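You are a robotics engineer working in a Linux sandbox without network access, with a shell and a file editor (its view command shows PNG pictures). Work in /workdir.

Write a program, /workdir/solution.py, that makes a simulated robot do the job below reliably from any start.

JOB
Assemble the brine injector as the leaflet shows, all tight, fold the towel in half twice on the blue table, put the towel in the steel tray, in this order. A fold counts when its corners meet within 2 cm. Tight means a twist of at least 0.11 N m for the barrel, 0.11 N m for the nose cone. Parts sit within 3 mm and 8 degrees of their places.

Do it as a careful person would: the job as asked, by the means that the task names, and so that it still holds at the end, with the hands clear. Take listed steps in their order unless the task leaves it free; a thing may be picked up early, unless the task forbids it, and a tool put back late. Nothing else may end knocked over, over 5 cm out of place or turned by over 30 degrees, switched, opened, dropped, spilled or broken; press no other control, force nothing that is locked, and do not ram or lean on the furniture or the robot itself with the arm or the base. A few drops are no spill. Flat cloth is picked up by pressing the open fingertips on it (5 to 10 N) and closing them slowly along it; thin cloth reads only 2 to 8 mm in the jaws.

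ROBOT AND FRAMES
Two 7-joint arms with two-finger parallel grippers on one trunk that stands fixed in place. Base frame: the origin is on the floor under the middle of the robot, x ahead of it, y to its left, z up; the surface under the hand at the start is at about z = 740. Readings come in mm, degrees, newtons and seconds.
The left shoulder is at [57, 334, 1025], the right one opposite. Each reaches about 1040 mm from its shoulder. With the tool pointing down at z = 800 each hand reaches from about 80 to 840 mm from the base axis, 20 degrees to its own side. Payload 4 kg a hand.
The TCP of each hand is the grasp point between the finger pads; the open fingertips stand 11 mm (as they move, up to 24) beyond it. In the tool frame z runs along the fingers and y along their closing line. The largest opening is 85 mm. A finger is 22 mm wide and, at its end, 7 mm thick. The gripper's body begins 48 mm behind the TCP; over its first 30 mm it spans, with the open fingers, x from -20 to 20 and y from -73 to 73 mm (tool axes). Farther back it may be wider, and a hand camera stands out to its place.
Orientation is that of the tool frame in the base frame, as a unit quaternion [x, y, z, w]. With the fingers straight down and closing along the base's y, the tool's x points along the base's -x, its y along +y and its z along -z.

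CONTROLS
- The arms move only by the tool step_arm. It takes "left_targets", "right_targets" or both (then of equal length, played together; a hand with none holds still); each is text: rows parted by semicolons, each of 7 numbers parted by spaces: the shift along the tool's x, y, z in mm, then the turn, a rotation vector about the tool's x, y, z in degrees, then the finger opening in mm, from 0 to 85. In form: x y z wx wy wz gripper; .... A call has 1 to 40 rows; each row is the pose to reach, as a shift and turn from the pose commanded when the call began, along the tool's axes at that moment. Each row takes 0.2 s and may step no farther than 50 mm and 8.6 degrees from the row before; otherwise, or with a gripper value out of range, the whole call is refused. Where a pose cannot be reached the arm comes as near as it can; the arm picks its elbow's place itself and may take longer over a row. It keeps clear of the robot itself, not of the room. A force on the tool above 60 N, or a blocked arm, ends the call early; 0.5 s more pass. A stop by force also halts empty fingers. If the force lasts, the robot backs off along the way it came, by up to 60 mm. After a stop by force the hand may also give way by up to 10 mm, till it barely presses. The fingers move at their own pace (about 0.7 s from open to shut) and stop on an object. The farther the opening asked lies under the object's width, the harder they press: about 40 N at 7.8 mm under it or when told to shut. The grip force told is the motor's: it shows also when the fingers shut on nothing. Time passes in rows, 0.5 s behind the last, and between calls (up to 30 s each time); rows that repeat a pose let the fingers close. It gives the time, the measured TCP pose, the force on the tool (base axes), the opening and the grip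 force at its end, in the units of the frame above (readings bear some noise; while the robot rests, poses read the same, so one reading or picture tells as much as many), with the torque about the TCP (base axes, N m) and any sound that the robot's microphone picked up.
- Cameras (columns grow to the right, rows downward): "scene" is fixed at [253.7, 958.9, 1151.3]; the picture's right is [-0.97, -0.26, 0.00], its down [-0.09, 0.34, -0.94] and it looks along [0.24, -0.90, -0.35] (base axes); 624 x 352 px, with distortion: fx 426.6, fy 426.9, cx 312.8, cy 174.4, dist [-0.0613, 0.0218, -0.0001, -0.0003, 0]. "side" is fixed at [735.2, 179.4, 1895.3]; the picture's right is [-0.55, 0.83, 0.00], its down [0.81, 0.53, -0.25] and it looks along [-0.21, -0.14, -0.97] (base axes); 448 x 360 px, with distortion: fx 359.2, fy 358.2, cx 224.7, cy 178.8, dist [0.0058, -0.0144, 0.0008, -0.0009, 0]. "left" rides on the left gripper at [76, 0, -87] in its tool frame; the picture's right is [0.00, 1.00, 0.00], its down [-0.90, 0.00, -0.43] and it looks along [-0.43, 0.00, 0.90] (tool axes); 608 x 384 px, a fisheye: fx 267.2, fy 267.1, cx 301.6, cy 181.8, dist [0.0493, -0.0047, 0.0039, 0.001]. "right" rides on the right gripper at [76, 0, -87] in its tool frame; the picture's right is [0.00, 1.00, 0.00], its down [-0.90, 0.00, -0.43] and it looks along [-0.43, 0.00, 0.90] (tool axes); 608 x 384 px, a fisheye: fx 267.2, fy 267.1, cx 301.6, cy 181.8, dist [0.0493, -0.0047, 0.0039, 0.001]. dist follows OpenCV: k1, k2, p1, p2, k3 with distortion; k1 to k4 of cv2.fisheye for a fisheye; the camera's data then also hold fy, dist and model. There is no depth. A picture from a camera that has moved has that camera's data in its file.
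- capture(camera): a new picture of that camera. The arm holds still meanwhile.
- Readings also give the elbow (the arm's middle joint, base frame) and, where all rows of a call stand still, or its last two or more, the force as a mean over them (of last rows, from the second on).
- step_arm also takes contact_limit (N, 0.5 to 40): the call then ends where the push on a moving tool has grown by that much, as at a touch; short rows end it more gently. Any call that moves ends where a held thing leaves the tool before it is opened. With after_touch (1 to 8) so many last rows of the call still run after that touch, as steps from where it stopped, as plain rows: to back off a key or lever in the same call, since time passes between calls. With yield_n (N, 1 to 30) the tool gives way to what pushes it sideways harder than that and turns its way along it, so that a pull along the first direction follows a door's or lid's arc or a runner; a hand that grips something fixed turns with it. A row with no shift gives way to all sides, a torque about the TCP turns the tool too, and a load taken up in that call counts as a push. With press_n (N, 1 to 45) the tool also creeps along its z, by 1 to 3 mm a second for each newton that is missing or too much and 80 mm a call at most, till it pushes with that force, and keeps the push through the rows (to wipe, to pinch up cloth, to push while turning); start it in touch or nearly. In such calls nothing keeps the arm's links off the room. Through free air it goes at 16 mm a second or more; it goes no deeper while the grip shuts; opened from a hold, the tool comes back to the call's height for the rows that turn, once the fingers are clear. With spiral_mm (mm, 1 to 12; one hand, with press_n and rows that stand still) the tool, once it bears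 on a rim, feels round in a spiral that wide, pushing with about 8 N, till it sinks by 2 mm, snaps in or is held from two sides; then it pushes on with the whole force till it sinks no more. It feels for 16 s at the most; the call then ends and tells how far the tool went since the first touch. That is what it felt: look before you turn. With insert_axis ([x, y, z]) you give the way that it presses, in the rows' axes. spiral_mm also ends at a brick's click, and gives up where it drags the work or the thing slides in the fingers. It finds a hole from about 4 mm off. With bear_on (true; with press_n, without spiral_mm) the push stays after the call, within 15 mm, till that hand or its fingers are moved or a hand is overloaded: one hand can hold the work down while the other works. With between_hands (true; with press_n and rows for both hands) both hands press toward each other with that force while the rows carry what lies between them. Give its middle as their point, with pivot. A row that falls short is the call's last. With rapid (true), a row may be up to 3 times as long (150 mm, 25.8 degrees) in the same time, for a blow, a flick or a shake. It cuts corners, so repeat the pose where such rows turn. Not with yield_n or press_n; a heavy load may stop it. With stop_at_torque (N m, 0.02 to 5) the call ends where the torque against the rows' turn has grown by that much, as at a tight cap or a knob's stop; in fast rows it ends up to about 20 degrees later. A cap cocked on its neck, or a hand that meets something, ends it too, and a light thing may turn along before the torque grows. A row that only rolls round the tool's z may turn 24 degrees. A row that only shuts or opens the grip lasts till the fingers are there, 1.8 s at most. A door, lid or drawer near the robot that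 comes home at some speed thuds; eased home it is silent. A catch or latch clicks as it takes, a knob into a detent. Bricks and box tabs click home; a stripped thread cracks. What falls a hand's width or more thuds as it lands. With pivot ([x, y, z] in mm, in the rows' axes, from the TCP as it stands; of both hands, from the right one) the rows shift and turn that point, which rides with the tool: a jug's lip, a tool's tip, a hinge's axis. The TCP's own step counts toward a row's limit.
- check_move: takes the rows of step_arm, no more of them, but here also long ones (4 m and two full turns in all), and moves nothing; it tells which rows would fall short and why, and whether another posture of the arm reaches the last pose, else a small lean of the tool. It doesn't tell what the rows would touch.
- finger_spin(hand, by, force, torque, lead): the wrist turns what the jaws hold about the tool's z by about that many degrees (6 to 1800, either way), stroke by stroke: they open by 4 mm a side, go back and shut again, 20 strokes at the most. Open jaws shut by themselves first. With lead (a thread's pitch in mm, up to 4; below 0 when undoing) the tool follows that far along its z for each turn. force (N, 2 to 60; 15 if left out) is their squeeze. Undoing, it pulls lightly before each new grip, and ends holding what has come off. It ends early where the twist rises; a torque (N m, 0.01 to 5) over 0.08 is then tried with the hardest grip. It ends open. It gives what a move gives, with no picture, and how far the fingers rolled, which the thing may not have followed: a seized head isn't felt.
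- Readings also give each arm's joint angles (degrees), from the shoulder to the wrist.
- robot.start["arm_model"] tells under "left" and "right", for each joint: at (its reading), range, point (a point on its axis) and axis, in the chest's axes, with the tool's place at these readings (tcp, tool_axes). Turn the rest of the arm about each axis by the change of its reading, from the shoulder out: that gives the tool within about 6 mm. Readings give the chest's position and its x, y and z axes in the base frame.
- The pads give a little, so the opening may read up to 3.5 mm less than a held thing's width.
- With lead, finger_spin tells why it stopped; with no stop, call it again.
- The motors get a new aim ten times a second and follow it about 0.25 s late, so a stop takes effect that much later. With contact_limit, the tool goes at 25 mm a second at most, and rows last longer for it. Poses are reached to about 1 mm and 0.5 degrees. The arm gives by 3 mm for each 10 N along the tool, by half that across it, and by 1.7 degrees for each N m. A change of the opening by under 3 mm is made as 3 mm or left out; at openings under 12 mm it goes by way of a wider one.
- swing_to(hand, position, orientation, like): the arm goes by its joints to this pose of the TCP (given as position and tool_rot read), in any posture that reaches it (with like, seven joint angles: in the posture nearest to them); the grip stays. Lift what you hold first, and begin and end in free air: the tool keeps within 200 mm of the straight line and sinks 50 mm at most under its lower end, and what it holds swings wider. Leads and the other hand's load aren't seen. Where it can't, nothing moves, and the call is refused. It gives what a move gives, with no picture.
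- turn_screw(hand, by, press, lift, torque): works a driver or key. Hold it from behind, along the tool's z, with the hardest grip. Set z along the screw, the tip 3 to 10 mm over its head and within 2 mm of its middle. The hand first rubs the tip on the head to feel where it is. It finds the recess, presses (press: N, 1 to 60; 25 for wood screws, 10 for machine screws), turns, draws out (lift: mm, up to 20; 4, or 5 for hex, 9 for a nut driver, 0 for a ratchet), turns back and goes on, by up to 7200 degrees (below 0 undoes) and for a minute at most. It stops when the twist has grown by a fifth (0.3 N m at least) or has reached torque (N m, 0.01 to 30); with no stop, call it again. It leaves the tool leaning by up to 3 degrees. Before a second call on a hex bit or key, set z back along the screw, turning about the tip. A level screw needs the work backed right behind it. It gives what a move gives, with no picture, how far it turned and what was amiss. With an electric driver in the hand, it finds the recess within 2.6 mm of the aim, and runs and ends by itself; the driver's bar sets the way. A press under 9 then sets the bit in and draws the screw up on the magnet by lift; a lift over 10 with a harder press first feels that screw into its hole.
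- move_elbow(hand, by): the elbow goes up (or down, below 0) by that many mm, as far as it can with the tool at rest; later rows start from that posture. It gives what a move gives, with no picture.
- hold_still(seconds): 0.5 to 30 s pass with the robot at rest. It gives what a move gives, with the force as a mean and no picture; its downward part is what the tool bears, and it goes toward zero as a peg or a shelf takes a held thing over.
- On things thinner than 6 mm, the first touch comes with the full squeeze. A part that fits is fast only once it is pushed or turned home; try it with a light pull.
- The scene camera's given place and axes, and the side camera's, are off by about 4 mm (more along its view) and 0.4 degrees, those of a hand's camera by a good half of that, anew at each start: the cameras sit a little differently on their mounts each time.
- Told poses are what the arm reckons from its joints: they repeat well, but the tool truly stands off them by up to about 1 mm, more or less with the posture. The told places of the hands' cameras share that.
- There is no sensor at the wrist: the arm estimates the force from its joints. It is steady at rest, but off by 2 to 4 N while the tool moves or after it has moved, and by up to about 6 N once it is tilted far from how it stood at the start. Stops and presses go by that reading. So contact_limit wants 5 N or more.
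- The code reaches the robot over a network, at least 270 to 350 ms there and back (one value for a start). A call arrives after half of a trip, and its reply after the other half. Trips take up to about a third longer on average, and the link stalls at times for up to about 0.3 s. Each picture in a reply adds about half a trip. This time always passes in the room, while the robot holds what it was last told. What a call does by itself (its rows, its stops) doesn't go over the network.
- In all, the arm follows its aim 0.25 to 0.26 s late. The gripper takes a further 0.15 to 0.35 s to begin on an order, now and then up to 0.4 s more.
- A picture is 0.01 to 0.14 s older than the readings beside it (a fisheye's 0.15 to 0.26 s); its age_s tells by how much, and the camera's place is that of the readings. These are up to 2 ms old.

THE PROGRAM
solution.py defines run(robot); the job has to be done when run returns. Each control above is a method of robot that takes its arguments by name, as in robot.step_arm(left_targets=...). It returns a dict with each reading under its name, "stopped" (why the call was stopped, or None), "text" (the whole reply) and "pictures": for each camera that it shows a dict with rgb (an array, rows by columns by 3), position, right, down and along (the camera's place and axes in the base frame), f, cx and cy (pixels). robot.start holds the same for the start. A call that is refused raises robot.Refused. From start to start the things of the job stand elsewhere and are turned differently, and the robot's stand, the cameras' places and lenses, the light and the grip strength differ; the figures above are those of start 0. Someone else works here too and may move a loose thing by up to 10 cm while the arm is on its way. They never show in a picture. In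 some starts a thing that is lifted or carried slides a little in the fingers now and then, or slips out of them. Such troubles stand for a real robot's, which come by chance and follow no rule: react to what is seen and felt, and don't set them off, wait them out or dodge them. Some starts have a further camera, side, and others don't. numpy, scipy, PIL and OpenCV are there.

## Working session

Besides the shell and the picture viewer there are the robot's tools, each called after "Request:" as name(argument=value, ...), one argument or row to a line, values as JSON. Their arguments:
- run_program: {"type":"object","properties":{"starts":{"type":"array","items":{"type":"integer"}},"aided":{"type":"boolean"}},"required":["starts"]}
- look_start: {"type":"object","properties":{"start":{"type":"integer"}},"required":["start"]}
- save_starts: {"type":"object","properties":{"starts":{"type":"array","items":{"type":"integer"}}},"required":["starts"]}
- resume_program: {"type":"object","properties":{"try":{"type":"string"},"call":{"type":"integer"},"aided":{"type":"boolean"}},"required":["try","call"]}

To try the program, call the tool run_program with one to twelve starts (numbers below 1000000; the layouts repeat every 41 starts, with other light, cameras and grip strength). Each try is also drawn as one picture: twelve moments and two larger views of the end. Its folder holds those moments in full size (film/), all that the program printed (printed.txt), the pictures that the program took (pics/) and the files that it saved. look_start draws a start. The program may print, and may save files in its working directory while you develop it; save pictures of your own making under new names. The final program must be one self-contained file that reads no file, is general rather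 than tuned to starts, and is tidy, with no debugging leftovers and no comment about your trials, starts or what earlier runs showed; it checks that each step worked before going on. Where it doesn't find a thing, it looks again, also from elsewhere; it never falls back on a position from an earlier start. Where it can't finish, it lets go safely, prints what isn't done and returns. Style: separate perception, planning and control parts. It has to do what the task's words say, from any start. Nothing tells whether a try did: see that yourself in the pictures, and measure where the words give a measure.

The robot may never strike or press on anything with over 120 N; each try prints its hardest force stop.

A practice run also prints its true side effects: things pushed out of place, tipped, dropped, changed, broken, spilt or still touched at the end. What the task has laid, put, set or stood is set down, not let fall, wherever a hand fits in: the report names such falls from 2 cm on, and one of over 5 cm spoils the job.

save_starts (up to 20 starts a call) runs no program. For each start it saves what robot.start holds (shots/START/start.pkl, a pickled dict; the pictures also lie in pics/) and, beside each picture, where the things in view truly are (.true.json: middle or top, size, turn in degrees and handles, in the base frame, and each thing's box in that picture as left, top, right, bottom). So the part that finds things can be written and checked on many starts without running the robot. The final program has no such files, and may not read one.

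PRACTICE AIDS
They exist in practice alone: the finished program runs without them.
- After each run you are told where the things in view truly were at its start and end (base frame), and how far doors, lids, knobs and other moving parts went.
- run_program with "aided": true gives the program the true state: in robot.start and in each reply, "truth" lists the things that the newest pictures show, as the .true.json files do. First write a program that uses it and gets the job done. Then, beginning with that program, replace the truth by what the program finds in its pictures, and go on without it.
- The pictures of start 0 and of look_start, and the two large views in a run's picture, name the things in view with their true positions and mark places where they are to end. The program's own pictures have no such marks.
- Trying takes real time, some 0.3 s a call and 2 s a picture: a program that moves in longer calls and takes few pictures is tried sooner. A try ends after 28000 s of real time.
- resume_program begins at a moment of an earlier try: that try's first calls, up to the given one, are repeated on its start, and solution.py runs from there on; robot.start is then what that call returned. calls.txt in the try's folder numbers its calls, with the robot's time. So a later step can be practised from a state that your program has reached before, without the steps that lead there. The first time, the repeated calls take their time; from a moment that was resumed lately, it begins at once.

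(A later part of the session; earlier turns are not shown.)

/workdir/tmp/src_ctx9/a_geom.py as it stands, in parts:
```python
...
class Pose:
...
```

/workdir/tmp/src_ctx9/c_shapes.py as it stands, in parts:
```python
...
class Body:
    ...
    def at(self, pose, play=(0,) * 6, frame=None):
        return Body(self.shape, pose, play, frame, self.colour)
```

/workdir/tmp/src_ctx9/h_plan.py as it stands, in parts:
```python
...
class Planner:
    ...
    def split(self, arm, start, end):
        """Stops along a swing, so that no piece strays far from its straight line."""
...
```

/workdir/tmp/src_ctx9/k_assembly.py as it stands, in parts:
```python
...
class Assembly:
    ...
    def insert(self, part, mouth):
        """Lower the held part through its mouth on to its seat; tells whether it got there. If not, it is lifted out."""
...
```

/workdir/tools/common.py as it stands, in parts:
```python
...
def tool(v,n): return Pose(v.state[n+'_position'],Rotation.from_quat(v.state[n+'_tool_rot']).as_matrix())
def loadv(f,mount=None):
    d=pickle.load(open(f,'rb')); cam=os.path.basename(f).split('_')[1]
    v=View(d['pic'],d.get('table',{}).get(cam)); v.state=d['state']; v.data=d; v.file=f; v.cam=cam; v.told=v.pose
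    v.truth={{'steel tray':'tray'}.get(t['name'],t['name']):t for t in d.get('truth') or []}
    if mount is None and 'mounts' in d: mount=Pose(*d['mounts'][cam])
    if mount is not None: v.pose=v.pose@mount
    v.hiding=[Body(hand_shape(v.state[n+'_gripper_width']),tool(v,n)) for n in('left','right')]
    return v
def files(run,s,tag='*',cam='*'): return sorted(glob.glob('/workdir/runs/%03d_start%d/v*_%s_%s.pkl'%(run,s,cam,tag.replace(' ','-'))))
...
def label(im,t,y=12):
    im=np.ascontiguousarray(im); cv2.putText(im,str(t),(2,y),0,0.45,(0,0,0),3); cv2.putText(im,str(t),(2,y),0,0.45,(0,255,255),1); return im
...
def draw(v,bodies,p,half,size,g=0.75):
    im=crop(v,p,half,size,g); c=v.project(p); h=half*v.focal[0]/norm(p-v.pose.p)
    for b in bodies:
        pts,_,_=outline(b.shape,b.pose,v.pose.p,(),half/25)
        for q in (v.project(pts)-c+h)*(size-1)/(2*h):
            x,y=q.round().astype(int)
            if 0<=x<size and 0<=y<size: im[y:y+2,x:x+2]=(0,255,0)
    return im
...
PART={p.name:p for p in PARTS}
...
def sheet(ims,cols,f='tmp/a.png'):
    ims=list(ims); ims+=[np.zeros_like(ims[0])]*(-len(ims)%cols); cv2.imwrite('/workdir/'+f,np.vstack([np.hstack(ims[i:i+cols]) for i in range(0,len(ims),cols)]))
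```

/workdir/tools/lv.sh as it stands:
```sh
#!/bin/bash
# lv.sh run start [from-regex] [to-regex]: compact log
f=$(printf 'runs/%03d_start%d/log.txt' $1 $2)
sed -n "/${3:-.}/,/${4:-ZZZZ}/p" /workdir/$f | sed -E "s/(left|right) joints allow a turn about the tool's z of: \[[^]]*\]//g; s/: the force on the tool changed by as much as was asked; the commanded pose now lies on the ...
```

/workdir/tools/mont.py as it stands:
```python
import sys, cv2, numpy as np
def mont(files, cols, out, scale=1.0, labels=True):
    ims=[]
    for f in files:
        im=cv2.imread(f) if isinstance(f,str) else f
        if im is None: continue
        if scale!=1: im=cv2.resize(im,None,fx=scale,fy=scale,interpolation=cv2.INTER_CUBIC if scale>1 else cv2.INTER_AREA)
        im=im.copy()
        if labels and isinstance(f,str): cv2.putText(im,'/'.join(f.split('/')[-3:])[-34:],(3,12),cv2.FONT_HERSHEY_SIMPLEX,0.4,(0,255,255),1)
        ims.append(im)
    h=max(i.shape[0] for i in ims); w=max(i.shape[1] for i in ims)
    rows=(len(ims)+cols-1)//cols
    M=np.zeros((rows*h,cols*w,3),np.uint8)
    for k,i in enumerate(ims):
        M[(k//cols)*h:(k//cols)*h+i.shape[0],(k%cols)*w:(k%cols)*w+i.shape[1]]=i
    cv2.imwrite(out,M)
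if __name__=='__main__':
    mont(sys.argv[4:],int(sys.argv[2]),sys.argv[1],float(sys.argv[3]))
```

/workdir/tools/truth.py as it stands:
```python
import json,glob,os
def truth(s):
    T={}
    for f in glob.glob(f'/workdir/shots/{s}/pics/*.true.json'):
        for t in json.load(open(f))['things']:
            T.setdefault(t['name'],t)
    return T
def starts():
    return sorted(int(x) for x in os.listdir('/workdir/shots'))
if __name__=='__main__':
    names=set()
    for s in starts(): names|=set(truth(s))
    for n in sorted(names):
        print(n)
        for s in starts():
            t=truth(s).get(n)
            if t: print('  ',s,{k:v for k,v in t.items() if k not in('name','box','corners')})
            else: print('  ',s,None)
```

```bash
cd /workdir; cat src/j_scout.py; tools/lv.sh 11 9 "===== return spring" "===== winged cap seat" | cut -c1-260 | grep -v "^ #[0-9]* v0" | head -70
```

```text
# ---------------------------------------------------------------------------
# Control: looking for things
# ---------------------------------------------------------------------------

class Scout:
    """Finds the things with the hands' cameras."""

    SEARCH_ORDER = (CAP, CONE, PISTON, COLLAR, GUARD, NEEDLE, PLUNGER, NOZZLE, BARREL, SPRING)

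    def __init__(self, rig):
        self.rig, self.things = rig, rig.things
        self.doubted = []

    def overview(self):
        """Find the large things from high up; returns the views."""
        rig = self.rig
        views = [rig.view(arm, rig.robot.start["pictures"][arm.name]) for arm in rig.arms]
        table, _ = locate_table(views)

        def over(y):
            places = lattice((-30, -80, -130, -200), (160, 180, 200), (-20, -30))
            return [Pose(table.p + (dx, y, 325), down(yaw, pitch)) for dx, yaw, pitch in places], np.arange(len(places)) / 12

        for left, right in ((330, -170), (130, -370), (450, -20)):
            with rig.avoiding(Body(Shape(Box((0, -600, 0), (340, 500, 265))), table)):
                rig.lead(rig.left, rig.choices(rig.left, *over(left)), 85, over(right))
            views += [rig.look(arm) for arm in rig.arms]
            for i, arm in enumerate(rig.arms if len(views) == 4 else ()):
                arm.mount = camera_mount(views[i::2], arm.width)
                for view in views[i::2]:
                    view.pose = view.pose @ arm.mount
            found = find_furniture(views)
            missing = [name for name, (_, score) in found.items() if score < 0.45]
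            if not missing:
                self.things.update({name: body for name, (body, _) in found.items()})
                return views
        raise Failure(f"the {missing[0]} is not to be found")

    def survey(self):
        """Find everything that the job needs."""
        rig, things = self.rig, self.things
        far = self.overview()
        table, middle = things["table top"].pose, things["stand"].pose @ vec(-10, 0, 35)
        with rig.avoiding(Body(Shape(Box((-340, -130, 0), (300, 615, 135))), table)):
            views = [self.look_down(table @ vec(x, 360, 0), 300) for x in (20, -130, -270)]
            for yaw in (230, 130):
                places = lattice((240, 265, 290), yaw + vec(-15, 0, 15), (-15, 0, 15))
                poses = [viewpoint(middle, distance, down(*angles)) for distance, *angles in places]
                views.append(self.look_from(rig.left, poses, places[:, 0] / 40))
        stand, _ = refine(things["stand"], views[-2:], (5, 5, 1.5, 0, 0, 2), reaches=(5, 3, 2, 1.5))
        things["stand"] = stand.at(stand.pose.shifted((TABLE_Z - stand.pose.p[2]) * Z))
        things["towel"] = find_towel(views + far[2:], things) or self.hunt_towel()
        for part in self.SEARCH_ORDER:
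            body, score = search(part, views + far[2:3], things, self.doubt)
            if score > 0.7 * part.least_score:
                things[part.name] = body
        for part in self.SEARCH_ORDER:
            if part.name not in things:
                self.hunt(part, things["board"].middle)
        self.note_pegs(things[PLUNGER.name].middle - things["board"].middle)

    def note_pegs(self, way):
        """The board's holders; it looks the same from both ends, but the plunger's lies this way."""
        pose = self.things["board"].pose
        self.things["pegs"] = Body(BOARD_PEGS, pose @ Pose(np.zeros(3), turn(Z, 180 * (pose.R[:, 0] @ way < 0))))

    def mind_board(self, view):
        """Look for the board anew if this view shows the bare table where it was."""
        pixels = view.project(self.things["board"].pose @ frame_points((-145, -50), (145, 50), 10, 12)[None])
        bare = sample(view.likeness("blue"), pixels)[(sample(np.float32(view.open_to_view), pixels) > 0.9) & view.shows(pixels)]
        if (bare > 0.7).sum() > max(4, len(bare) / 5):
            with contextlib.suppress(Failure):
                self.find_again("board", find_board)
                self.note_pegs(self.things["pegs"].pose.R[:, 0])
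            return False
        return True

    def look_from(self, arm, poses, costs, opening=85):
        rig = self.rig
        rig.lead(arm, rig.choices(arm, poses, costs), opening, rig.aside(rig.other(arm), poses[costs.argmin()].p), stay=True)
        return rig.look(arm)

    def look_down(self, spot, distance):
        """A view from above of the table round a spot."""
        places = lattice(distance + vec(0, 40, 80), (120, 150, 180, 210, 240), range(-50, 11, 10))
        poses = [viewpoint(vec(*spot[:2], TABLE_Z), far, down(*angles), 14) for far, *angles in places]
        costs = np.abs(places - (distance, 180, -10)) @ (1 / vec(60, 30, 20))
        return self.look_from(self.rig.left if spot[1] > -60 else self.rig.right, poses, costs)

    def close_look(self, arm, part, other_pose):
        """A near and open view of a part, that makes a good pair with one from another pose of the hand."""
        body = self.things[part.name]
        places = lattice((170, 210, 260), range(0, 360, 20), (0, -20, 20, -40, -60))
        poses = [viewpoint(body.middle, distance, down(*angles), 4) for distance, *angles in places]
        points = body.pose @ body.shape.samples(15)
        screens = [other for other in self.rig.planner.obstacles(part.name, "table", "board", "pegs")
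                   if other.distance(body.middle[None])[0] < 120]
        costs = [6 * unseen(points[::max(1, len(points) // 12)], pose, screens) + other_pose.gap(pose)[1] / 60
                 + abs(angle_between(pose @ CAMERA.p - body.middle, other_pose @ CAMERA.p - body.middle) - 45) / 12 for pose in poses]
        facing = np.abs(units(np.array([pose @ CAMERA.p for pose in poses]) - body.middle) @ body.axis)
        costs += places[:, 0] / 40 + 20 * self.doubt(body) * self.rig.chance.random(len(poses))
        return self.look_from(arm, poses, costs + 12 * (part.bore > 0) * shortfall(facing, 0.9), max(arm.opening, 25))

    def doubt(self, body):
        """What it counts against a match that closer looks there have shown no such part."""
        return 0.12 * sum(other.shape is body.shape and norm(other.middle - body.middle) < 20 for other in self.doubted)

    def confirm(self, part, views):
        """Set a part's pose by these views, the newest last; if they don't show it there, look for it. Tells which."""
        known = self.things[part.name]
        body, score = recognise(part, views, known.middle, self.things, 12)
        if body:
            score = min(score, 1.3 * match([Evidence(views[-1], part, self.things)], body, (1.5,)))
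        if body and score > part.least_score * max(1 - 2 * self.doubt(known), 0.5):
            self.things[part.name] = part.at(matched(part, known.pose, body.pose))
            return self.mind_board(views[-1])
        self.doubted.append(self.things.pop(part.name))
        self.mind_board(views[-1])
        self.hunt(part, known.middle)
        return False

    def round_of_views(self, spot, distance):
        """Views of the table, of a spot first and then of all the rest, the nearest first."""
        spots = self.things["table top"].pose @ lattice((-230, -20, 190), (-470, -160, 150, 460), [0])
        for place in [spot, *sorted(spots, key=lambda place: norm(place - spot))]:
            try:
                view = self.look_down(place, distance)
            except Trouble:
                continue
            yield view

    def hunt(self, part, spot):
        """Look for a part that is not where it was."""
        best, views = (None, 0.0), []
        for view in self.round_of_views(spot, 290):
            views = [*views[-1:], view]
            best = max(best, search(part, views, self.things, self.doubt), key=lambda found: found[1])
            if best[1] > part.least_score + 0.05:
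                break
        if best[1] < 0.5 * part.least_score:
            raise Failure(f"the {part.name} is not to be found")
        self.things[part.name] = best[0]

    def hunt_towel(self):
        for view in self.round_of_views(self.things["table top"].pose @ vec(-200, 0, 0), 400):
            towel = find_towel([view], self.things)
            if towel:
                return towel
        raise Failure("the towel is not to be found")

    def find_again(self, name, finder):
        """Look where one of the large loose things is now."""
        for view in self.round_of_views(self.things[name].middle, 380):
            body, score = finder([view.without(self.things["leaflet"], self.things["stand"])])
            if score > 0.55:
                self.things[name] = body
                return
        raise Failure(f"the {name} is not to be found")
===== return spring seat t=174
STEP cpu 0.8 left return spring seat (0, -12) hold [ 2.6 0. 40.4] costs [0.6 0. 3. ] open 26.5 26.5 pick z [ 0.3 0.5 -0.8] place z [-0. -0.2 -1. ]
 #75 t=179.8 l [831.1 399.9 823.2] F[ 0.1 -1.5 0. ] w34.3 rows 10 q32 
 #78 t=185.2 l [820.7 356.6 811.8] F[-1.3 -2.5 -0.6] w26.5 rows 17 q42 
SEEN return spring [838.8 386.1 754.4] [-0. -0. 1.] scores 0.55 0.57 truth [837.0, 386.0, 754.0] t0 y62 z[740.0, 768.0]
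STEP cpu 0.6 left return spring seat (0, -12) hold [ 2.6 0. 40.4] costs [0.6 0. 3. ] open 26.5 26.5 pick z [ 0.2 0.1 -1. ] place z [-0. -0.2 -1. ]
 #81 t=190.2 l [825.8 379.9 824.9] F[-1.6 -2.5 -0.4] w26.5 rows 10 q66 
SEEN return spring [839.9 385. 754.5] [-0.1 0. 1. ] scores 0.40 0.04 truth [837.0, 386.0, 754.0] t0 y62 z[740.0, 768.0]
HUNT return spring [838.8 386.1 754.4] truth [837.0, 386.0, 754.0] t0 y62 z[740.0, 768.0]
 #84 t=193.4 l [788.1 385.9 931.5] F[ 0.1 -0.5 0.5] w85.3 rows 4 q21 
SEARCH return spring [837.1 386.7 754.3] 0.73 cpu 1.4 truth [837.0, 386.0, 754.0] t0 y62 z[740.0, 768.0]
STEP cpu 0.6 left return spring seat (0, -12) hold [ 2.6 0. 40.4] costs [0.6 0. 3. ] open 26.5 26.5 pick z [ 0.2 0.1 -1. ] place z [-0. -0.2 -1. ]
 #87 t=201.0 l [827.9 394.6 824.4] F[ 0.7 -0.6 -0.6] w85.3 rows 19 q127 
 #90 t=206.3 l [824.2 378.5 824.2] F[ 0.2 -1.6 0.9] w26.5 rows 15 q89 
SEEN return spring [839. 384.7 754.7] [-0.1 0.1 1. ] scores 0.51 0.21 truth [837.0, 386.0, 754.0] t0 y62 z[740.0, 768.0]
HUNT return spring [837.1 386.7 754.3] truth [837.0, 386.0, 754.0] t0 y62 z[740.0, 768.0]
 #93 t=209.6 l [786.3 386. 931.3] F[-0.8 -2. -0.7] w85.3 rows 5 q37 
SEARCH return spring [837.1 386.6 754.3] 0.63 cpu 1.5 truth [837.0, 386.0, 754.0] t0 y62 z[740.0, 768.0]
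STEP cpu 0.7 left return spring seat (0, -12) hold [ 2.6 0. 40.4] costs [0.6 0. 3. ] open 26.5 26.5 pick z [ 0.2 -0.1 -1. ] place z [-0. -0.2 -1. ]
 #96 t=215.9 l [772.9 410.1 838.4] F[ 1.7 -2.9 0. ] w85.3 rows 10 q64 
 #99 t=218.7 l [822.6 390.3 823.6] F[-1.5 -2. 0.5] w26.7 rows 5 q48 
SEEN return spring [837.3 386.5 754.2] [-0. -0. 1.] scores 0.57 0.40 truth [837.0, 386.0, 754.0] t0 y62 z[740.0, 768.0]
 #101 t=220.8 l [824.5 386.6 823.9] F[-0.6 -1.6 -0.7] w26.7 rows 1 q3 
 #102 t=223.3 l [832.4 386.4 788. ] F[-1.1 -1.3 1. ] w26.7 cl8 rows 8 q3 
 #103 t=225.4 l [834.2 386.8 780.5] F[-2. -1.4 0.8] w26.7 cl6.0 rows 6 q0 
 #104 t=227.1 l [834.2 386.7 781. ] F[-2. -1.7 1.3] w13.2 rows 1 q0 
 #105 t=229.2 l [834.2 386.1 821.7] F[-1. -1.4 0.4] w13.2 rows 6 q4 
TAKEN width 13.2
 #107 t=233.5 l [731.2 171.4 946. ] F[ 0.9 -2.3 -0.8] w13.2 r [589.3 131.2 860.3] F[ 0.6 -1.1 1.5] w85.3 rows 14 q70 
 #108 t=235.6 l [731. 172.6 920.5] F[ 1.1 -2.1 -1.1] w13.2 cl8 rows 6 q6 
 bottom [730.6 170.1 140.1] 
HELD return spring [730.7 171. 899.6] [ 0. -0. 1.] sup 0.23 change [ 0.2 0. -5.5] [-0. -0.9 -0. ] off [ -0.2 -1. -16.4] known [0.71, 0.82, 0.46, 0.95] cpu 1.3 truth [729.0, 168.0, 894.0] t1 y-27 z[879.0, 908.0]
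 #112 t=243.7 l [501.4 482.6 820. ] F[ 1.4 -1.9 -0.5] w13.2 rows 10 q70 
 #113 t=246.0 l [501.7 483. 786.6] F[-0.3 -1.4 0.7] w13.2 cl8 rows 7 q4 
 #114 t=248.5 l [501.5 483.2 780.5] F[ 0.1 -0.6 0.3] w13.2 cl6.0 rows 8 q0 stopped in row 8 (left hand) TOUCH 
 #115 t=250.8 l [501.6 483.2 780.5] F[ 0. -0.6 0. ] w27.3 rows 4 q0 
 #116 t=252.8 l [499.2 492.2 824.3] F[ 0.3 -1.8 -0.3] w27.3 rows 6 q6 
PRINT At the return spring: the return spring is not to be seen in the fingers
STEP cpu 0.8 left return spring seat (0, -12) hold [ 2.6 0. 40.4] costs [0.6 0. 3. ] open 26.5 26.5 pick z [ 0.1 -0.2 -1. ] place z [-0. -0.2 -1. ]
 #118 t=256.5 l [491.6 535.3 799.6] F[ 1.6 -2.6 1.3] w27.3 rows 7 q27 
 #121 t=259.9 l [498.4 492.6 824.6] F[ 0.2 -1.4 1.5] w27.3 rows 7 q26 
SEEN return spring [501.8 480. 754.2] [0. 0. 1.] scores 0.55 0.49 truth [501.0, 479.0, 754.0] t0 y-5 z[740.0, 768.0]
 #123 t=262.0 l [500.8 493.5 824.2] F[ 0.4 -1.6 -0.4] w27.3 rows 1 q3 
 #124 t=264.5 l [501.6 485.5 787.8] F[ 1. -2.1 -0.8] w27.3 cl8 rows 8 q5 
 #125 t=266.7 l [501.5 483.3 780.5] F[ 0.3 -1.3 0.1] w27.3 cl6.0 rows 6 q1 
 #126 t=268.3 l [501.6 483.4 780.9] F[ 0.3 -1.4 0.6] w13.2 rows 1 q0 
 #127 t=270.4 l [501.5 483.2 821.2] F[ 0.2 -1.4 -0.8] w13.2 rows 6 q5 
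TAKEN width 13.2
 #129 t=274.0 l [730.7 172.4 945.2] F[ 0. -1.2 0.1] w13.2 r [589. 131.8 860.4] F[1. 1.3 1.9] w85.3 rows 11 q71 
 #130 t=276.0 l [731. 173.3 919.8] F[-0.4 -1.4 0.8] w13.2 cl8 rows 6 q4 
 bottom [730.8 170.7 139.4] 
HELD return spring [731. 171.1 898.9] [0. 0. 1.] sup 0.30 change [ 0.7 -0.2 -5.5] [0. 2.7 0. ] off [ -0.5 -0.2 -15.6] known [0.74, 0.82, 0.52, 0.96] cpu 1.1 truth [730.0, 170.0, 892.0] t2 y-27 z[878.0, 907.0]
MOUTH None
 #134 t=284.6 l [730.6 168.9 940.9] F[-1. -1.7 0. ] w13.2 r [589.1 131.7 860.4] F[1.2 0.6 2.3] w85.3 rows 24 q167 
 #135 t=286.6 l [730.3 168.6 914.8] F[-0.1 -0.9 -0.9] w13.2 cl8 rows 6 q5 
 bottom [730.5 169.8 139.9] 
HELD return spring [730.6 169.5 886.6] [0. 0. 1.] sup 0.36 change [-1.4 0.2 7.1] [-0. -0.4 -0. ] off [ 0.5 0.9 -2. ] known [0.78, 0.68, 0.46, 0.92] cpu 1.3 truth [730.0, 170.0, 887.0] t5 y138 z[873.0, 902.0]
MOUTH None
 #139 t=295.0 l [730.8 170.8 948. ] F[ 0.8 -2. 0.7] w12.7 r [589. 131.8 860.4] F[0.9 0.5 2.5] w85.3 rows 22 q167 
 #140 t=297.1 l [730.5 170.7 921.4] F[ 0.7 -2.1 0.3] w12.7 cl8 rows 6 q7 
 bottom [730.5 169.8 139.3] 
HELD return spring [731.3 178.7 888.5] [-0. -0.4 0.9] sup 0.27 change [-9.7 0.1 3.2] [ -0. -21.3 -0.1] off [ -1.4 -13.5 -6.3] known [0.75, 0.83, 0.56, 0.93] cpu 1.2 truth [730.0, 169.0, 894.0] t4 y-27 z[880.0, 909.0]
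MOUTH None
 #144 t=301.6 l [730.9 174. 953.3] F[ 2.5 -1.3 -0.1] w12.7 r [589. 131.9 860.5] F[0.8 0.5 1.5] w85.3 rows 4 q12 
 #145 t=303.6 l [730.6 175. 926.6] F[ 1.5 -2.1 -0.4] w12.7 cl8 rows 6 q4 
 bottom [730.1 170.5 139. ] 
HELD return spring [729.4 170.6 892.7] [ 0. -0. 1.] sup 0.19 change [-0.2 0.8 0.2] [-0.1 0. -0.2] off [ 1.9 -0.3 -9.5] known [0.7, 0.73, 0.72, 0.54] cpu 1.3 truth [729.0, 163.0, 902.0] t17 y-27 z[886.0, 918.0]
 #149 t=311.4 l [501.9 485.8 828.8] F[ 1.7 -0.4 0.3] w12.7 rows 10 q53 
 #150 t=313.8 l [502.1 484.9 794.7] F[ 0.5 -1.5 1.4] w12.7 cl8 rows 7 q4 
 #151 t=316.4 l [502.1 485.8 782.3] F[ 1.7 -0.1 0.1] w12.7 cl6.0 rows 9 q1 
```

```bash
cd /workdir; sed -n 1,248p src/g_parts.py
```

```text
# ---------------------------------------------------------------------------
# Perception: the parts
# ---------------------------------------------------------------------------

def known_edges(view, bodies):
    """How far the edges of these bodies' boxes account for each of the view's edges."""
    drawn = np.zeros(view.edges.shape, np.uint8)
    for body, piece in ((body, piece) for body in bodies for piece in body.shape.pieces if isinstance(piece, Box)):
        for i, j in ((i, i | bit) for i in range(8) for bit in (1, 2, 4) if not i & bit):
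            points = body.pose @ np.linspace(piece.vertices[i], piece.vertices[j], 2 + int(body.shape.extent / 30))
            for a, b in itertools.pairwise(view.project(points)):
                if norm(b - a) < 200:
                    cv2.line(drawn[(round(bearing(b - a) / 30) + 3) % 6], np.int32(a + 0.5), np.int32(b + 0.5), 1, 5)
    return (drawn | np.roll(drawn, 1, 0) | np.roll(drawn, -1, 0)) * np.float32(0.85)


class Evidence:
    """What one view says for and against a part at each pixel, given the other things that are known."""

    def __init__(self, view, part, things):
        self.view, self.part = view, part
        others = {name: body for name, body in things.items() if name not in ("table", "table top", "board", part.name)}
        self.hiding = [*view.hiding, *(body for name, body in others.items() if name != "towel")]
        taken = view.silhouette([body for name, body in others.items() if name in PART_NAMED], 1) | ~view.open_to_view
        stand = view.silhouette([things["stand"]], 1)
        cluttered = view.silhouette([others[name] for name in ("towel", "leaflet", "tray") if name in others], 2)
        self.edges = view.edges * np.float32(view.open_to_view)
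        if part.colour in GREYS:
            cluttered |= ~view.silhouette([things["table top"]])
            self.edges = self.edges * (1 - known_edges(view, [things[name] for name in ("stand", "board", "table top")]))
            self.edges *= np.where(taken | cluttered, np.float32(0.25), np.float32(1))
        self.regions = {}
        for colour in {piece.colour or part.colour for piece in part.pieces}:
            region = 2 * (self.shine(stand) if colour == "steel" else view.likeness(colour)) - 1
            doubtful = cluttered if colour in GREYS else (cluttered | stand) & (region < 0)
            self.regions[colour] = np.where(taken | doubtful, np.float32(-0.1), region)

    def shine(self, stand):
        """Steel is grey or full of glints; against the stand it is the cooler of the two."""
        warmth = self.view.tint[..., 0] - self.view.tint[..., 1]
        cooler = under(warmth, np.median(warmth[stand]) - 0.045, 0.03) if stand.any() else 0
        grey = self.view.likeness("steel") * np.where(stand, np.maximum(cooler, 0.4), 1)
        return np.float32(np.maximum(grey, over(cv2.GaussianBlur(self.edges.max(0), (0, 0), 2.5), 0.65, 0.12)))

    def scores(self, R, middles):
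        """How well the part, turned as R, fits with its middle at each of these nearby points."""
        shape, view, centre = self.part.shape, self.view, middles.mean(0)
        pose = Pose(centre - R @ shape.middle, R)
        points, outwards, owners = outline(shape, pose, view.pose.p, spacing=shape.extent / 8)
        rim = view.project(points)
        normals = units(view.project(points + outwards) - rim)
        shifts = (view.project(middles) - view.project(centre))[:, None]
        height, width = view.light.shape

        def cells(pixels):
            moved = np.rint(pixels + shifts).astype(int)
            return np.clip(moved[..., 1], 0, height - 1), np.clip(moved[..., 0], 0, width - 1)

        directions = np.rint(np.degrees(np.arctan2(normals[:, 1], normals[:, 0])) / 30).astype(int) % 6
        total = self.edges[(directions, *cells(rim))].sum(1)
        for i, piece in enumerate(shape.pieces):
            region, own = self.regions[piece.colour or self.part.colour], owners == i
            core = (rim[own] + view.project(pose @ piece.vertices.mean(0))) / 2
            total += (region[cells(rim[own] - 1.6 * normals[own])] + region[cells(core)]).sum(1) / 2
            total -= np.maximum(region[cells(rim[own] + 2.2 * normals[own])], 0).sum(1)
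        return total / (2 * max(len(rim), 1))


def ends_agree(part, body, view, hiding):
    """Above zero where a part with a blind hole shows a dark end and a full end where it should."""
    agreement = 0.0
    for end, side in ((0, -1), (body.shape.height, 1)):
        spots = body.pose @ (end * Z + 0.45 * part.bore * Lathe.CIRCLE[::6])
        facing = side * body.axis @ unit(view.pose.p - spots[0])
        if part.bore and facing > 0.2 and not hidden(spots, view.pose.p, hiding).any():
            own = view.light[view.silhouette([body])]
            brightness = sample(view.light, view.project(spots[None])).mean() / np.percentile(own, 60) if len(own) else 0.7
            agreement += side * np.clip((brightness - 0.68) / 0.2, -1, 1) * min(facing / 0.6, 1) ** 2
    return agreement


def upended(part, pose):
    return pose @ Pose(part.shape.height * Z, turn(Y, 180))


def match(evidence, body, reaches):
    """Fit a part's body to the views within its play; returns how well they then bear it out."""
    support = fit([Sighting(e.view, body, hiding=e.hiding, spacing=max(1.0, body.shape.extent / 22)) for e in evidence], reaches)
    return 0.4 * support + np.mean([0.6 * e.scores(body.pose.R, body.middle[None])[0]
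                                    + 0.12 * ends_agree(e.part, body, e.view, e.hiding) for e in evidence])


def lies_of(part):
    """The ways in which a part may be turned where it rests, each with how unusual that is."""
    length = part.shape.extent
    lies = []
    for tilt in (0, 25, 50, 75, 90, 105, 130, 155, 180)[:5 if part.either_way_up else 9]:
        if (part.wings and tilt not in (0, 90, 180)) or (length > 20 and part is not CONE and tilt in (25, 50, 130, 155)):
            continue
        step = 360 if tilt in (0, 180) and not part.wings else 12 if length > 20 and tilt in (0, 75, 90, 105, 180) else 30
        span = 180 if (part.wings and tilt != 90) or (part.either_way_up and tilt == 90) else 360
        lies += [(turn(Z, yaw) @ turn(Y, tilt), 0.03 * (tilt % 90 > 0) + 0.02 * (tilt > 110)) for yaw in range(0, span, step)]
    return lies


def level_under(point, things):
    """The height of what a thing at this point rests on."""
    tops = [things[name].pose.p[2] + things[name].shape.pieces[0].high[2] for name in ("board", "stand", "tray") if name in things
            and things[name].shape.pieces[0].distance(things[name].pose.inverse() @ vec(*point[:2], TABLE_Z + 2)) < 0]
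    return max(tops, default=TABLE_Z)


def resting(part, middle, R, level):
    """The pose of a part turned as R, its middle over a point, its lowest point on a level."""
    lowest = ((part.shape.vertices - part.shape.middle) @ R[2]).min()
    return Pose(vec(*middle[:2], level - lowest) - R @ part.shape.middle, R)


def recognise(part, views, spot, things, reach):
    """The part as it best fits the pictures within reach of a spot, and its score."""
    views = [view for view in views if sample(np.float32(view.open_to_view), view.project(spot[None, None]))[0, 0] > 0.5]
    views = sorted(views, key=lambda view: norm(view.pose.p - spot))[:3]
    if not views:
        return None, 0.0
    evidence = [Evidence(view, part, things) for view in views]
    props = [body for name, body in things.items() if name not in ("table top", "towel", "pegs", part.name)]
    offsets = lattice(*[spaced(-reach, reach, max(2, reach / 11))] * 2, (0, 11))
    guesses = []
    for R, oddness in lies_of(part):
        middles = resting(part, spot, R, TABLE_Z) @ part.shape.middle + offsets
        scores = np.mean([e.scores(R, middles) for e in evidence], axis=0) - oddness
        guesses.append((scores.max(), Pose(middles[scores.argmax()] - R @ part.shape.middle, R)))
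    guesses.sort(key=lambda guess: -guess[0])

    def footing(body):
        """How far a body is from what bears it, and whether it leans with nothing under its upper half."""
        points = body.pose @ part.shape.samples(6)
        heights = np.min([thing.distance(points) for thing in props], axis=0)
        feet = (points[heights < max(heights.min(), 0) + 3] - body.middle) @ unit(body.axis * [1, 1, 0])
        return heights.min(), abs(wrap(angle_between(body.axis, Z), 90)) > 14 and not feet.min() - 1 < 0 < feet.max() + 1

    def judged(pose, play):
        body = part.at(pose, play)
        score = match(evidence, body, (5, 3, 2, 1.5))
        gap, falling = footing(body)
        toppled = part.shape.height < 35 and not part.either_way_up and body.axis[2] < 0.5
        return score - 0.03 * max(abs(gap) - 2, 0) - 0.04 * toppled - 0.15 * falling, body

    starts, results = [], []
    for rough, pose in guesses:
        if len(starts) < 4 and rough > guesses[0][0] - 0.15 and all(angle_between(pose.R[:, 2], s.R[:, 2]) > 40 for s in starts):
            starts.append(pose)
    if part.name in things and norm((things[part.name].middle - spot)[:2]) < reach:
        starts.append(things[part.name].pose)
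    for pose in starts:
        score, body = judged(pose, (5, 5, 4, 12, 12, 12))
        results.append((score - 0.025, body))
        tilt = angle_between(body.axis, Z)
        if abs(wrap(tilt, 90)) < 15:
            upright = round(tilt / 90) != 1
            R = align(body.axis, Z * np.sign(body.axis[2]) if upright else body.axis * [1, 1, 0]) @ body.pose.R
            results.append(judged(resting(part, body.middle, R, level_under(body.middle, things)), (5, 5, 0.3, 0, 0, 12)))
    score, body = max(results, key=lambda result: result[0])
    sight, gap = unit(unit(body.middle - views[0].pose.p) - Z), footing(body)[0]
    return part.at(body.pose.shifted(sight * gap * (0 < gap < 5))), score


def likely_spots(part, views, things, count=6):
    """Places on the table where the pictures show a patch of the part's colour."""
    def shown(view):
        return np.maximum(Evidence(view, part, things).regions[part.colour], 0) * ~view.silhouette([things["leaflet"]], 12)

    top = TopView(views, shown, TABLE_Z + 14, step=3.0)
    inside = np.abs(things["table top"].pose.inverse() @ top.points) < TABLE_TOP.vertices.max(0) + (-9, -9, 99)
    patches, girth = np.nan_to_num(top.values) * inside.all(-1), np.ptp(part.pieces[0].vertices, axis=0).min()
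    strength = ndimage.gaussian_filter(patches, girth / 8) - 0.8 * ndimage.gaussian_filter(patches, part.shape.extent / 2)
    spots = []
    while len(spots) < count and strength.max() > 0.07:
        peak = top.points[np.unravel_index(strength.argmax(), strength.shape)]
        near = np.linalg.norm(top.points - peak, axis=-1) < 1.4 * part.shape.extent + 8
        spots.append(np.average(top.points[near], axis=0, weights=np.maximum(strength[near], 1e-4) ** 2))
        strength[near] = 0
    return spots


def search(part, views, things, doubt):
    """The best match for the part anywhere on the table, and its score less the doubt of its place."""
    spots = [things["board"].pose @ vec(*side * vec(*part.holder), 20) for side in (1, -1) if part.holder]
    spots += likely_spots(part, views, things)
    if part.colour == "steel":
        spots += [things["stand"].pose @ vec(x, y, 20) for x in (-45, 5) for y in (-30, 30)]
    best = None, 0.0
    for spot in spots:
        body, score = recognise(part, views, spot, things, 14 + 0.4 * part.shape.extent)
        remoteness = max(min(norm(view.pose.p - spot) for view in views) - 380, 0) / 800
        if body:
            best = max(best, (body, score - remoteness - doubt(body)), key=lambda found: found[1])
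        if best[1] > 0.62:
            break
    return best


class StandViews:
    """Pictures of the stand from the working hand and the helping hand, their cameras set right by what is known there."""

    def __init__(self, views, things, part, pose):
        self.part, stand, bearer = part, things["stand"], things[part.bearer]
        self.target = stand if bearer is stand else bearer.at(bearer.pose, (0.6, 0.6, 0.8, 0.15, 0.15, 0))
        cover = Body(Shape(*(Box(piece.vertices.min(0) - 1.5, piece.vertices.max(0) + 1.5) for piece in part.pieces)), pose)
        self.cameras = list(zip(views[::-1], (loose_mount(1.5, 0.2), loose_mount(0.7, 0.1))))
        self.others = [body for name, body in things.items() if name not in ("table", "table top", "board", part.name)]
        self.known = [Sighting(view, body, mount, [*view.hiding, cover, *(b for b in self.others if b is not own)], spacing, weight)
                      for view, mount in self.cameras
                      for body, own, spacing, weight in ((self.target, bearer, 1.0, 1.0), (stand, stand, 3.0, 0.15))]
        fit(self.known, (7, 5, 3, 2))

    def mouth(self):
        """Where the part's lower end first meets what takes it."""
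        part = self.part
        return self.target.pose @ (vec(part.place, 0, part.entry) if part.bearer == "stand" else self.target.shape.height * Z)

    def sightings(self, body, steady=False):
        return [Sighting(view, body, Body(None, mount.pose, frame=mount.frame) if steady else mount, [*view.hiding, *self.others], 0.8)
                for view, mount in self.cameras]

    def best_fit(self, guesses, reaches):
        """Of these (body, doubt) the one that fits best, moved on to its outline, and its support less its doubt."""
        return max(((body, fit(self.sightings(body, True), reaches) - doubt) for body, doubt in guesses), key=lambda found: found[1])

    def held(self, pose, tool):
        """The held part near the pose that it should have, and its support. It may have slid or swung between the pads."""
        part, pads = self.part, tool @ Pose(12 * Z)
        body, support = self.best_fit([(part.at(pose, (2, 0.5, 2, 0.3, 0.45, 0.45), pads), 0)], (3.5, 2.5, 2, 1.5))
        if support < 0.62:
            slides = [pads @ Pose(vec(x, 0, z), turn(Y, swing)) @ pads.inverse() for x, z, swing in itertools.chain(
                lattice((-5, 0, 5), (-5, 0, 5, 10), [0]), lattice([0], (0, 6), (-30, -20, -10, 10, 20, 30)))]
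            slid = self.best_fit([(part.at(slide @ pose, (3, 0.5, 3, 0.3, 2, 0.6), pads), 0.1) for slide in slides], (6, 4, 2.5, 1.5))
            body, support = max((body, support), slid, key=lambda found: found[1])
        fit(self.known + self.sightings(body), (2, 1.5))
        wrong_way = sum(ends_agree(part, body, view, view.hiding) for view, _ in self.cameras) < -0.6
        return part.at(upended(part, body.pose)) if wrong_way else body, support

    def seated(self, pose):
        """The part on the stand at or above this pose, and its support."""
        guesses = [(self.part.at(pose.shifted(rise * Z), (0.7, 0.7, 3, 0.2, 0.2, 1)), rise / 150) for rise in (0, 5, 10)]
        return self.best_fit(guesses, (4, 2.5, 2, 1.5))
```

```bash
cd /workdir; cat src/e_fit.py; grep -h "^HELD" runs/01[01]_start*/log.txt | awk '{n=$2; if($3!~/^\[/) n=n"_"$3; for(i=1;i<=NF;i++) if($i=="sup") s[n]=s[n]" "$(i+1)} END{for(k in s) print k,s[k]}'
```

```text
def hull_sides(flat):
    """Indices of a flat point set's convex hull, and each side's outward normal and offset."""
    order = cv2.convexHull(flat.astype(np.float32), returnPoints=False)[:, 0]
    sides = np.roll(flat[order], -1, axis=0) - flat[order]
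    normals = units(sides[:, ::-1] * [1, -1])
    return order, normals, (normals * flat[order]).sum(1)


def outline(shape, pose, eye, hiding=(), spacing=1.3):
    """Points on a shape's silhouette as seen from the eye, the direction out of the shape at each, and whose piece."""
    towards = pose @ shape.middle - eye
    depth = norm(towards)
    frame = align(Z, towards)

    def flatten(points):
        q = (points - eye) @ frame
        return depth * q[:, :2] / np.maximum(q[:, 2:], 5.0)

    corners = [pose @ piece.vertices for piece in shape.pieces]
    hulls = [hull_sides(flatten(c)) for c in corners]
    points, outwards, owners = [], [], []
    for i, (vertices, (order, normals, _)) in enumerate(zip(corners, hulls)):
        ring = vertices[np.append(order, order[0])]
        run = np.append(0, np.cumsum(np.linalg.norm(np.diff(flatten(ring), axis=0), axis=1)))
        stops = np.arange(spacing / 2, run[-1], spacing)
        found = np.stack([np.interp(stops, run, ring[:, k]) for k in range(3)], 1)
        out = normals[np.searchsorted(run, stops) - 1]
        probe = flatten(found) + 0.8 * out
        keep = np.ones(len(found), bool)
        for j, (_, other, offsets) in enumerate(hulls):
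            if j != i:
                keep &= (probe @ other.T - offsets).max(1) > 0
        points.append(found[keep])
        outwards.append(out[keep] @ frame[:, :2].T)
        owners.append(np.full(keep.sum(), i))
    points, outwards, owners = map(np.concatenate, (points, outwards, owners))
    seen = ~hidden(points + outwards, eye, hiding) & ~hidden(points - outwards, eye, hiding)
    return points[seen], outwards[seen], owners[seen]


def hidden(points, eye, bodies):
    """Which points lie behind one of these bodies."""
    result = np.zeros(len(points), bool)
    ranges = np.linalg.norm(points - eye, axis=1)
    rays = (points - eye) / ranges[:, None]
    for body in bodies:
        inverse = body.pose.inverse()
        start, local = inverse @ eye, rays @ body.pose.R
        for piece in body.shape.pieces:
            middle = piece.vertices.mean(0)
            size = np.linalg.norm(piece.vertices - middle, axis=1).max()
            along = local @ (middle - start)
            near = ~result & (norm(middle - start) ** 2 - along ** 2 < size ** 2) & (along - size < ranges)
            if near.any():
                steps = along[near, None] + np.linspace(-size, size, int(min(size, 40)) + 4)
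                inside = piece.distance(start + local[near, None] * steps[..., None]) < 0.3
                result[near] = (inside & (steps > 10) & (steps < ranges[near, None] - 2.5)).any(1)
    return result


def sample(image, pixels):
    pixels = pixels.astype(np.float32)
    return cv2.remap(image, pixels[..., 0], pixels[..., 1], cv2.INTER_LINEAR, borderMode=cv2.BORDER_REPLICATE)


class Sighting:
    """A body in a view. The view's pose may be corrected through a mount."""

    STEP = 0.5

    def __init__(self, view, body, mount=None, hiding=(), spacing=1.3, weight=1.0):
        self.view, self.body, self.mount = view, body, mount
        self.hiding, self.spacing, self.weight = hiding, spacing, weight
        self.support = 0.0

    @property
    def camera(self):
        return self.view.pose @ self.mount.pose if self.mount else self.view.pose

    def project(self, points):
        return self.view.project((self.view.pose @ self.camera.inverse()) @ points)

    def measure(self, reach):
        """Look for the edge within reach (pixels) of each point of the predicted outline."""
        pose = self.body.pose
        points, outwards, owners = outline(self.body.shape, pose, self.camera.p, self.hiding, self.spacing)
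        pixels = self.project(points)
        seen = self.view.shows(pixels)
        points, outwards, owners, pixels = points[seen], outwards[seen], owners[seen], pixels[seen]
        self.local, self.pixels = pose.inverse() @ points, pixels
        if not len(points):
            self.normals, self.edges, self.trust = pixels, pixels, np.zeros(0)
            return
        along = units(self.project(points + 0.1 * units(np.cross(outwards, points - self.camera.p))) - pixels)
        normals = along[:, ::-1] * [1, -1]
        normals *= np.sign(((self.project(points + 0.1 * outwards) - pixels) * normals).sum(1))[:, None]
        offsets = np.arange(-reach - 2, reach + 2.01, self.STEP)
        line = pixels[:, None] + normals[:, None] * offsets[:, None]
        profile = sum(sample(self.view.shades, line + k * along[:, None]) for k in (-1, 0, 1)) / 3
        strength = np.linalg.norm(profile[:, 4:] - profile[:, :-4], axis=-1)
        score = np.minimum(strength, 30 + 0.2 * strength)[:, 2:-2]
        for i, piece in enumerate(self.body.shape.pieces):
            colour = piece.colour or self.body.colour
            if colour and (owners == i).any():
                belongs = sample(self.view.likeness(colour), line[owners == i])
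                score[owners == i] *= (0.3 if colour in GREYS else 0.1) + np.clip(belongs[:, :-8] - belongs[:, 8:], 0, 1)
        peaks = (strength[:, 2:-2] >= strength[:, 1:-3]) & (strength[:, 2:-2] >= strength[:, 3:-1])
        score = score * peaks * np.exp(-0.5 * (offsets[4:-4] / reach) ** 2)
        rows, best = np.arange(len(points)), score.argmax(1)
        before, at, after = (strength[rows, best + k] for k in (1, 2, 3))
        shift = np.clip(0.5 * (before - after) / np.minimum(before - 2 * at + after, -1e-3), -1, 1)
        self.normals = normals
        self.edges = pixels + normals * (offsets[4:-4][best] + shift * self.STEP)[:, None]
        self.trust = np.clip((score[rows, best] - 2) / 10, 0, 1)

    def linearise(self):
        """Edge errors in pixels, the points, and how a shift of each changes its error."""
        points = self.body.pose @ self.local
        pixels = self.project(points)
        slope = np.stack([((self.project(points + 0.1 * e) - pixels) * self.normals).sum(1) * 10 for e in (X, Y, Z)], 1)
        return ((pixels - self.edges) * self.normals).sum(1), points, slope


def twist_rows(points, slope, frame):
    slope = slope @ frame.R
    return np.hstack([slope, np.radians(np.cross(frame.inverse() @ points, slope))])


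def fit(sightings, reaches=(6, 4, 2.5, 2, 1.5)):
    """Move the bodies and mounts, within their play, till their outlines lie on the edges in the pictures.

    Each sighting's support becomes the share of its outline that is borne out."""
    free = list({id(b): b for s in sightings for b in (s.body, s.mount) if b is not None and b.play.any()}.values())
    slots = {id(b): slice(6 * i, 6 * i + 6) for i, b in enumerate(free)}
    stiffness = 1 / np.maximum(np.concatenate([b.play for b in free] or [[]]), 1e-4) ** 2
    origins, state = [b.pose for b in free], np.zeros(6 * len(free))
    for reach in reaches:
        for s in sightings:
            s.measure(reach)
        for _ in range(3 if free else 0):
            normal, gradient = np.diag(stiffness), stiffness * state
            for s in sightings:
                errors, points, slope = s.linearise()
                rows = np.zeros((len(errors), len(state)))
                if id(s.body) in slots:
                    rows[:, slots[id(s.body)]] = twist_rows(points, slope, s.body.frame)
                if id(s.mount) in slots:
                    rows[:, slots[id(s.mount)]] = -twist_rows(points, slope, s.view.pose @ s.mount.frame)
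                weights = s.weight * s.trust / (1 + (errors / (0.35 * reach)) ** 2) ** 2
                normal, gradient = normal + rows.T @ (rows * weights[:, None]), gradient + rows.T @ (weights * errors)
            state = state - np.linalg.solve(normal, gradient)
            for body, origin in zip(free, origins):
                step = state[slots[id(body)]]
                body.pose = body.frame @ Pose(step[:3], from_rotvec(step[3:])) @ body.frame.inverse() @ origin
    for s in sightings:
        errors = s.linearise()[0]
        s.support = float((s.trust * np.exp(-0.5 * errors ** 2)).sum() / max(len(errors), 12))
    return float(np.average([s.support for s in sightings], weights=[len(s.trust) + 1 for s in sightings]))



def loose_mount(shift, turn_by=0.0):
    """Stands for the error in a camera's pose."""
    return Body(None, Pose(np.zeros(3)), (shift,) * 3 + (turn_by,) * 3, frame=Pose(np.zeros(3)))


def camera_mount(views, opening):
    """The correction of a hand camera's told pose, from where it sees the pads of its own fingers."""
    half, tip = opening / 2, fingertip(opening) - 2.3
    pads = Shape(*(box for s in (-1, 1) for box in (Box((-11, s * half, tip - 37), (11, s * (half + 6.6), tip)),
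                                                    Box((-8.9, s * (half + 5), tip - 37), (8.9, s * (half + 12.3), tip - 8)))))
    links = Shape(*(Box((-18, s * (half - 3), tip - 68), (18, s * (half + 35), tip - 31)) for s in (-1, 1)))
    best = None
    for depth in (0, -5, 5):
        mount = loose_mount(3.0)
        mount.pose = Pose(depth * Z)
        hands = [view.pose @ CAMERA.inverse() for view in views]
        support = fit([Sighting(view, Body(pads, hand), mount, [Body(links, hand)]) for view, hand in zip(views, hands)],
                      (12, 8, 5, 3, 2, 1.5))
        if best is None or support > best[0]:
            best = support, mount.pose
    return best[1]
barrel  0.52 0.52 0.68 0.49 0.57 0.63 0.22 0.61 0.59 0.51 0.38
needle  0.80 0.74
nose_cone  0.78 0.74 0.74 0.83 0.82 0.74
piston  0.60 0.84 0.59 0.94 0.71 0.77 0.85 0.61
winged_cap  0.55 0.78 0.75 0.56 0.73 0.75 0.71 0.73 0.73 0.72 0.41 0.48 0.57
plunger  0.51 0.54 0.48 0.41 0.50 0.60 0.54 0.56 0.62 0.60 0.66 0.63 0.52 0.66 0.41 0.45 0.64 0.65 0.61 0.57 0.47
return_spring  0.63 0.64 0.45 0.50 0.47 0.48 0.38 0.53 0.41 0.38 0.35 0.44 0.41 0.53 0.61 0.52 0.62 0.54 0.54 0.45 0.23 0.30 0.36 0.27 0.19 0.53
dose_collar  0.72 0.82 0.80 0.85 0.77 0.84 0.85 0.75 0.71 0.85 0.82 0.86 0.85 0.80 0.86 0.66
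needle_guard  0.62 0.59 0.94
```

```bash
cd /workdir; cat > tmp/sp.py <<'E'
import sys; sys.path.insert(0,'tools')
from common import *
name=sys.argv[1]; half=float(sys.argv[2]); ims=[]
for a in sys.argv[3:]:
    r,s=map(int,a.split(':'))
    for f in files(r,s,name+' align')[:int(os.environ.get('N',4))]:
        v=loadv(f); ld=v.data['loads']['left']
        if ld is None: continue
        b=PART[name].at(tool(v,'left')@Pose(*ld))
        ims.append(label(draw(v,[b] if os.environ.get('D') else [],b.middle-4*Z,half,240),'%s %s'%(a,os.path.basename(f)[:7])))
sheet(ims,8)
E
rm -f tmp/a.png; N=6 python tmp/sp.py "return spring" 26 11:9 11:14 11:20 11:1 10:0 10:3 10:10; for s in 9 14 20; do echo == $s; tools/lv.sh 11 $s "===== return spring" "===== winged cap seat" | grep -E "^(HELD|PRINT|MOUTH|INSERT|CAUGHT|FELT|SEATED|STEP|=====)|stopped|blocked" | cut -c1-210 | uniq | tail -n +$([ $s = 9 ] && echo 14 || echo 1) | head -22; done
```

```text
== 9
MOUTH None
HELD return spring [729.4 170.6 892.7] [ 0. -0. 1.] sup 0.19 change [-0.2 0.8 0.2] [-0.1 0. -0.2] off [ 1.9 -0.3 -9.5] known [0.7, 0.73, 0.72, 0.54] cpu 1.3 truth [729.0, 163.0, 902.0] t17 y-27 z[886.0, 918.0]
PRINT At the return spring: the return spring is not to be seen in the fingers
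STEP cpu 0.7 left return spring seat (0, -12) hold [ 2.6 0. 40.4] costs [0.6 0. 3. ] open 26.5 26.5 pick z [-0. -0.2 -1. ] place z [-0. -0.2 -1. ]
STEP cpu 0.7 left return spring seat (0, 12) hold [-2.6 0. 40.4] costs [0.6 0. 3. ] open 26.5 26.5 pick z [-0.1 -0.1 -1. ] place z [-0. -0.2 -1. ]
HELD return spring [730.8 169.3 895.7] [0. 0. 1.] sup 0.53 change [-0.4 -0.3 -0.6] [ 0. 0. -0.] off [ -0.2 1. -12.3] known [0.7, 0.78, 0.57, 0.87] cpu 1.2 truth [730.0, 169.0, 894.0] t0 y23 z[880.0, 909.0]
MOUTH [730.5 170.3 869.4]
INSERT True [730.3 170.5 45.4]
SEATED return spring [730.9 171. 42. ] rise 1.6 sup 0.60 truth [730.0, 170.0, 796.0] t0 y14 z[782.0, 810.0]
===== winged cap seat t=371
== 14
===== return spring seat t=390
STEP cpu 0.8 left return spring seat (0, 0) hold [ 0. 0. 42.1] costs [0.5 0. 3. ] open 26.5 26.5 pick z [-0. -0. -1.] place z [ 0. -0. -1.]
 #172 t=414.6 r [590.9 14.7 870.6] F[-6.1 -2.9 -1.4] w85.2 rows 35 q43 the right upper arm leant on something, up to 63 N hardest press of base, trunk or arm so far: 59 N stops so far: 1 stopped in row 1 (right
 #176 t=424.2 l [516.9 465.7 782.6] F[0.1 1.4 1.3] w13.2 cl6.0 rows 9 q0 hardest press of base, trunk or arm so far: 59 N stops so far: 1 stopped in row 9 (left hand) TOUCH 
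PRINT At the return spring: an arm was stopped on its way: stopped in row 1 (right hand): the arm was blocked (upper arm on something outside); the commanded pose is now the measured one
STEP cpu 0.8 left return spring seat (0, 0) hold [ 0. 0. 42.1] costs [0.5 0. 3. ] open 26.5 26.5 pick z [ 0. 0. -1.] place z [ 0. -0. -1.]
HELD return spring [581.5 172.7 893. ] [-0. 0. 1.] sup 0.52 change [ 2.3 -0.1 0.8] [-0. -1. -0.] off [-0.7 -1.8 -9.4] known [0.8, 0.52, 0.43, 0.91] cpu 1.3 truth [581.0, 171.0, 892.0] t1 y70 z[878.0, 906.0]
MOUTH [580.8 170.6 869.7]
INSERT True [580.7 170.4 45.3]
SEATED return spring [581. 170. 42.5] rise 1.8 sup 0.63 truth [580.0, 169.0, 796.0] t0 y69 z[782.0, 810.0]
===== winged cap seat t=497
== 20
===== return spring seat t=390
STEP cpu 0.8 left return spring seat (0, 0) hold [ 0. 0. 42.1] costs [0.5 0. 2.6] open 26.5 26.5 pick z [ 0. -0. -1.] place z [ 0. -0. -1.]
HELD return spring [630.2 121.7 896.5] [-0. -0.1 1. ] sup 0.62 change [ 0.5 0.4 -2.8] [ 0. -7.3 0. ] off [ 0.5 -1.4 -11.5] known [0.82, 0.83, 0.29, 0.93] cpu 1.3 truth [630.0, 121.0, 893.0] t3 y-80 z[879.0, 907
MOUTH None
HELD return spring [630.6 122.8 892.9] [0. 0. 1.] sup 0.54 change [-1. -0.1 1. ] [ 0. 0.1 -0. ] off [ 0. -1. -8.3] known [0.72, 0.66, 0.57, 0.98] cpu 1.3 truth [631.0, 121.0, 891.0] t10 y-65 z[875.0, 906.0]
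MOUTH [630.6 121.9 870.6]
 #187 t=444.6 l [631.4 125.1 902.2] F[ 0.7 -0.7 -1.3] w13.2 cl7.5 rows 16 q0 stopped in row 4 (left hand) TOUCH 
CAUGHT
 #189 t=448.4 l [630.6 125.4 902.3] F[ 0.8 0.4 -1.4] w13.2 cl6.0 rows 9 q0 stopped in row 9 (left hand) TOUCH 
 #191 t=451.7 l [631. 124.2 902. ] F[ 1.5 -0.1 -1.2] w13.2 cl6.0 rows 8 q0 stopped in row 6 (left hand) TOUCH 
 #193 t=455.1 l [631.6 124.7 902.5] F[ 0.8 -1.3 0.7] w13.2 cl6.0 rows 8 q0 stopped in row 7 (left hand) TOUCH 
 #195 t=458.8 l [630.4 124.6 901.4] F[-0.1 -0.5 0.5] w13.2 cl6.0 rows 8 q0 stopped in row 8 (left hand) TOUCH 
 #197 t=462.5 l [629.1 125.1 901.3] F[-0.8 0. -0.7] w13.2 cl6.0 rows 9 q0 stopped in row 8 (left hand) TOUCH 
 #199 t=466.3 l [631.8 124.7 901.8] F[-2.9 0.1 -1.6] w13.2 cl6.0 rows 8 q0 stopped in row 7 (left hand) TOUCH 
 #201 t=470.1 l [631. 127.1 901. ] F[-0.6 -2.8 -1.2] w13.2 cl6.0 rows 8 q0 stopped in row 8 (left hand) TOUCH 
 #203 t=473.7 l [630.8 122.9 901.2] F[-0.6 0.1 0.6] w12.8 cl6.0 rows 8 q0 stopped in row 7 (left hand) TOUCH 
 #205 t=477.4 l [633.2 124.9 901.3] F[-0.3 -1.6 2.2] w12.8 cl6.0 rows 9 q0 stopped in row 8 (left hand) TOUCH 
 #207 t=481.5 l [628.5 124.3 899.5] F[-1. -0.8 1. ] w12.8 cl6.0 rows 8 q0 stopped in row 8 (left hand) TOUCH 
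 #209 t=485.5 l [628.5 124.8 899.8] F[ 0. -1. -0.3] w12.8 cl6.0 rows 8 q0 stopped in row 8 (left hand) TOUCH 
 #211 t=489.2 l [632.5 124.3 900. ] F[-1.5 -0.4 0.7] w12.8 cl6.0 rows 8 q0 stopped in row 7 (left hand) TOUCH 
FELT None
INSERT False [632.9 120.9 140.4]
```

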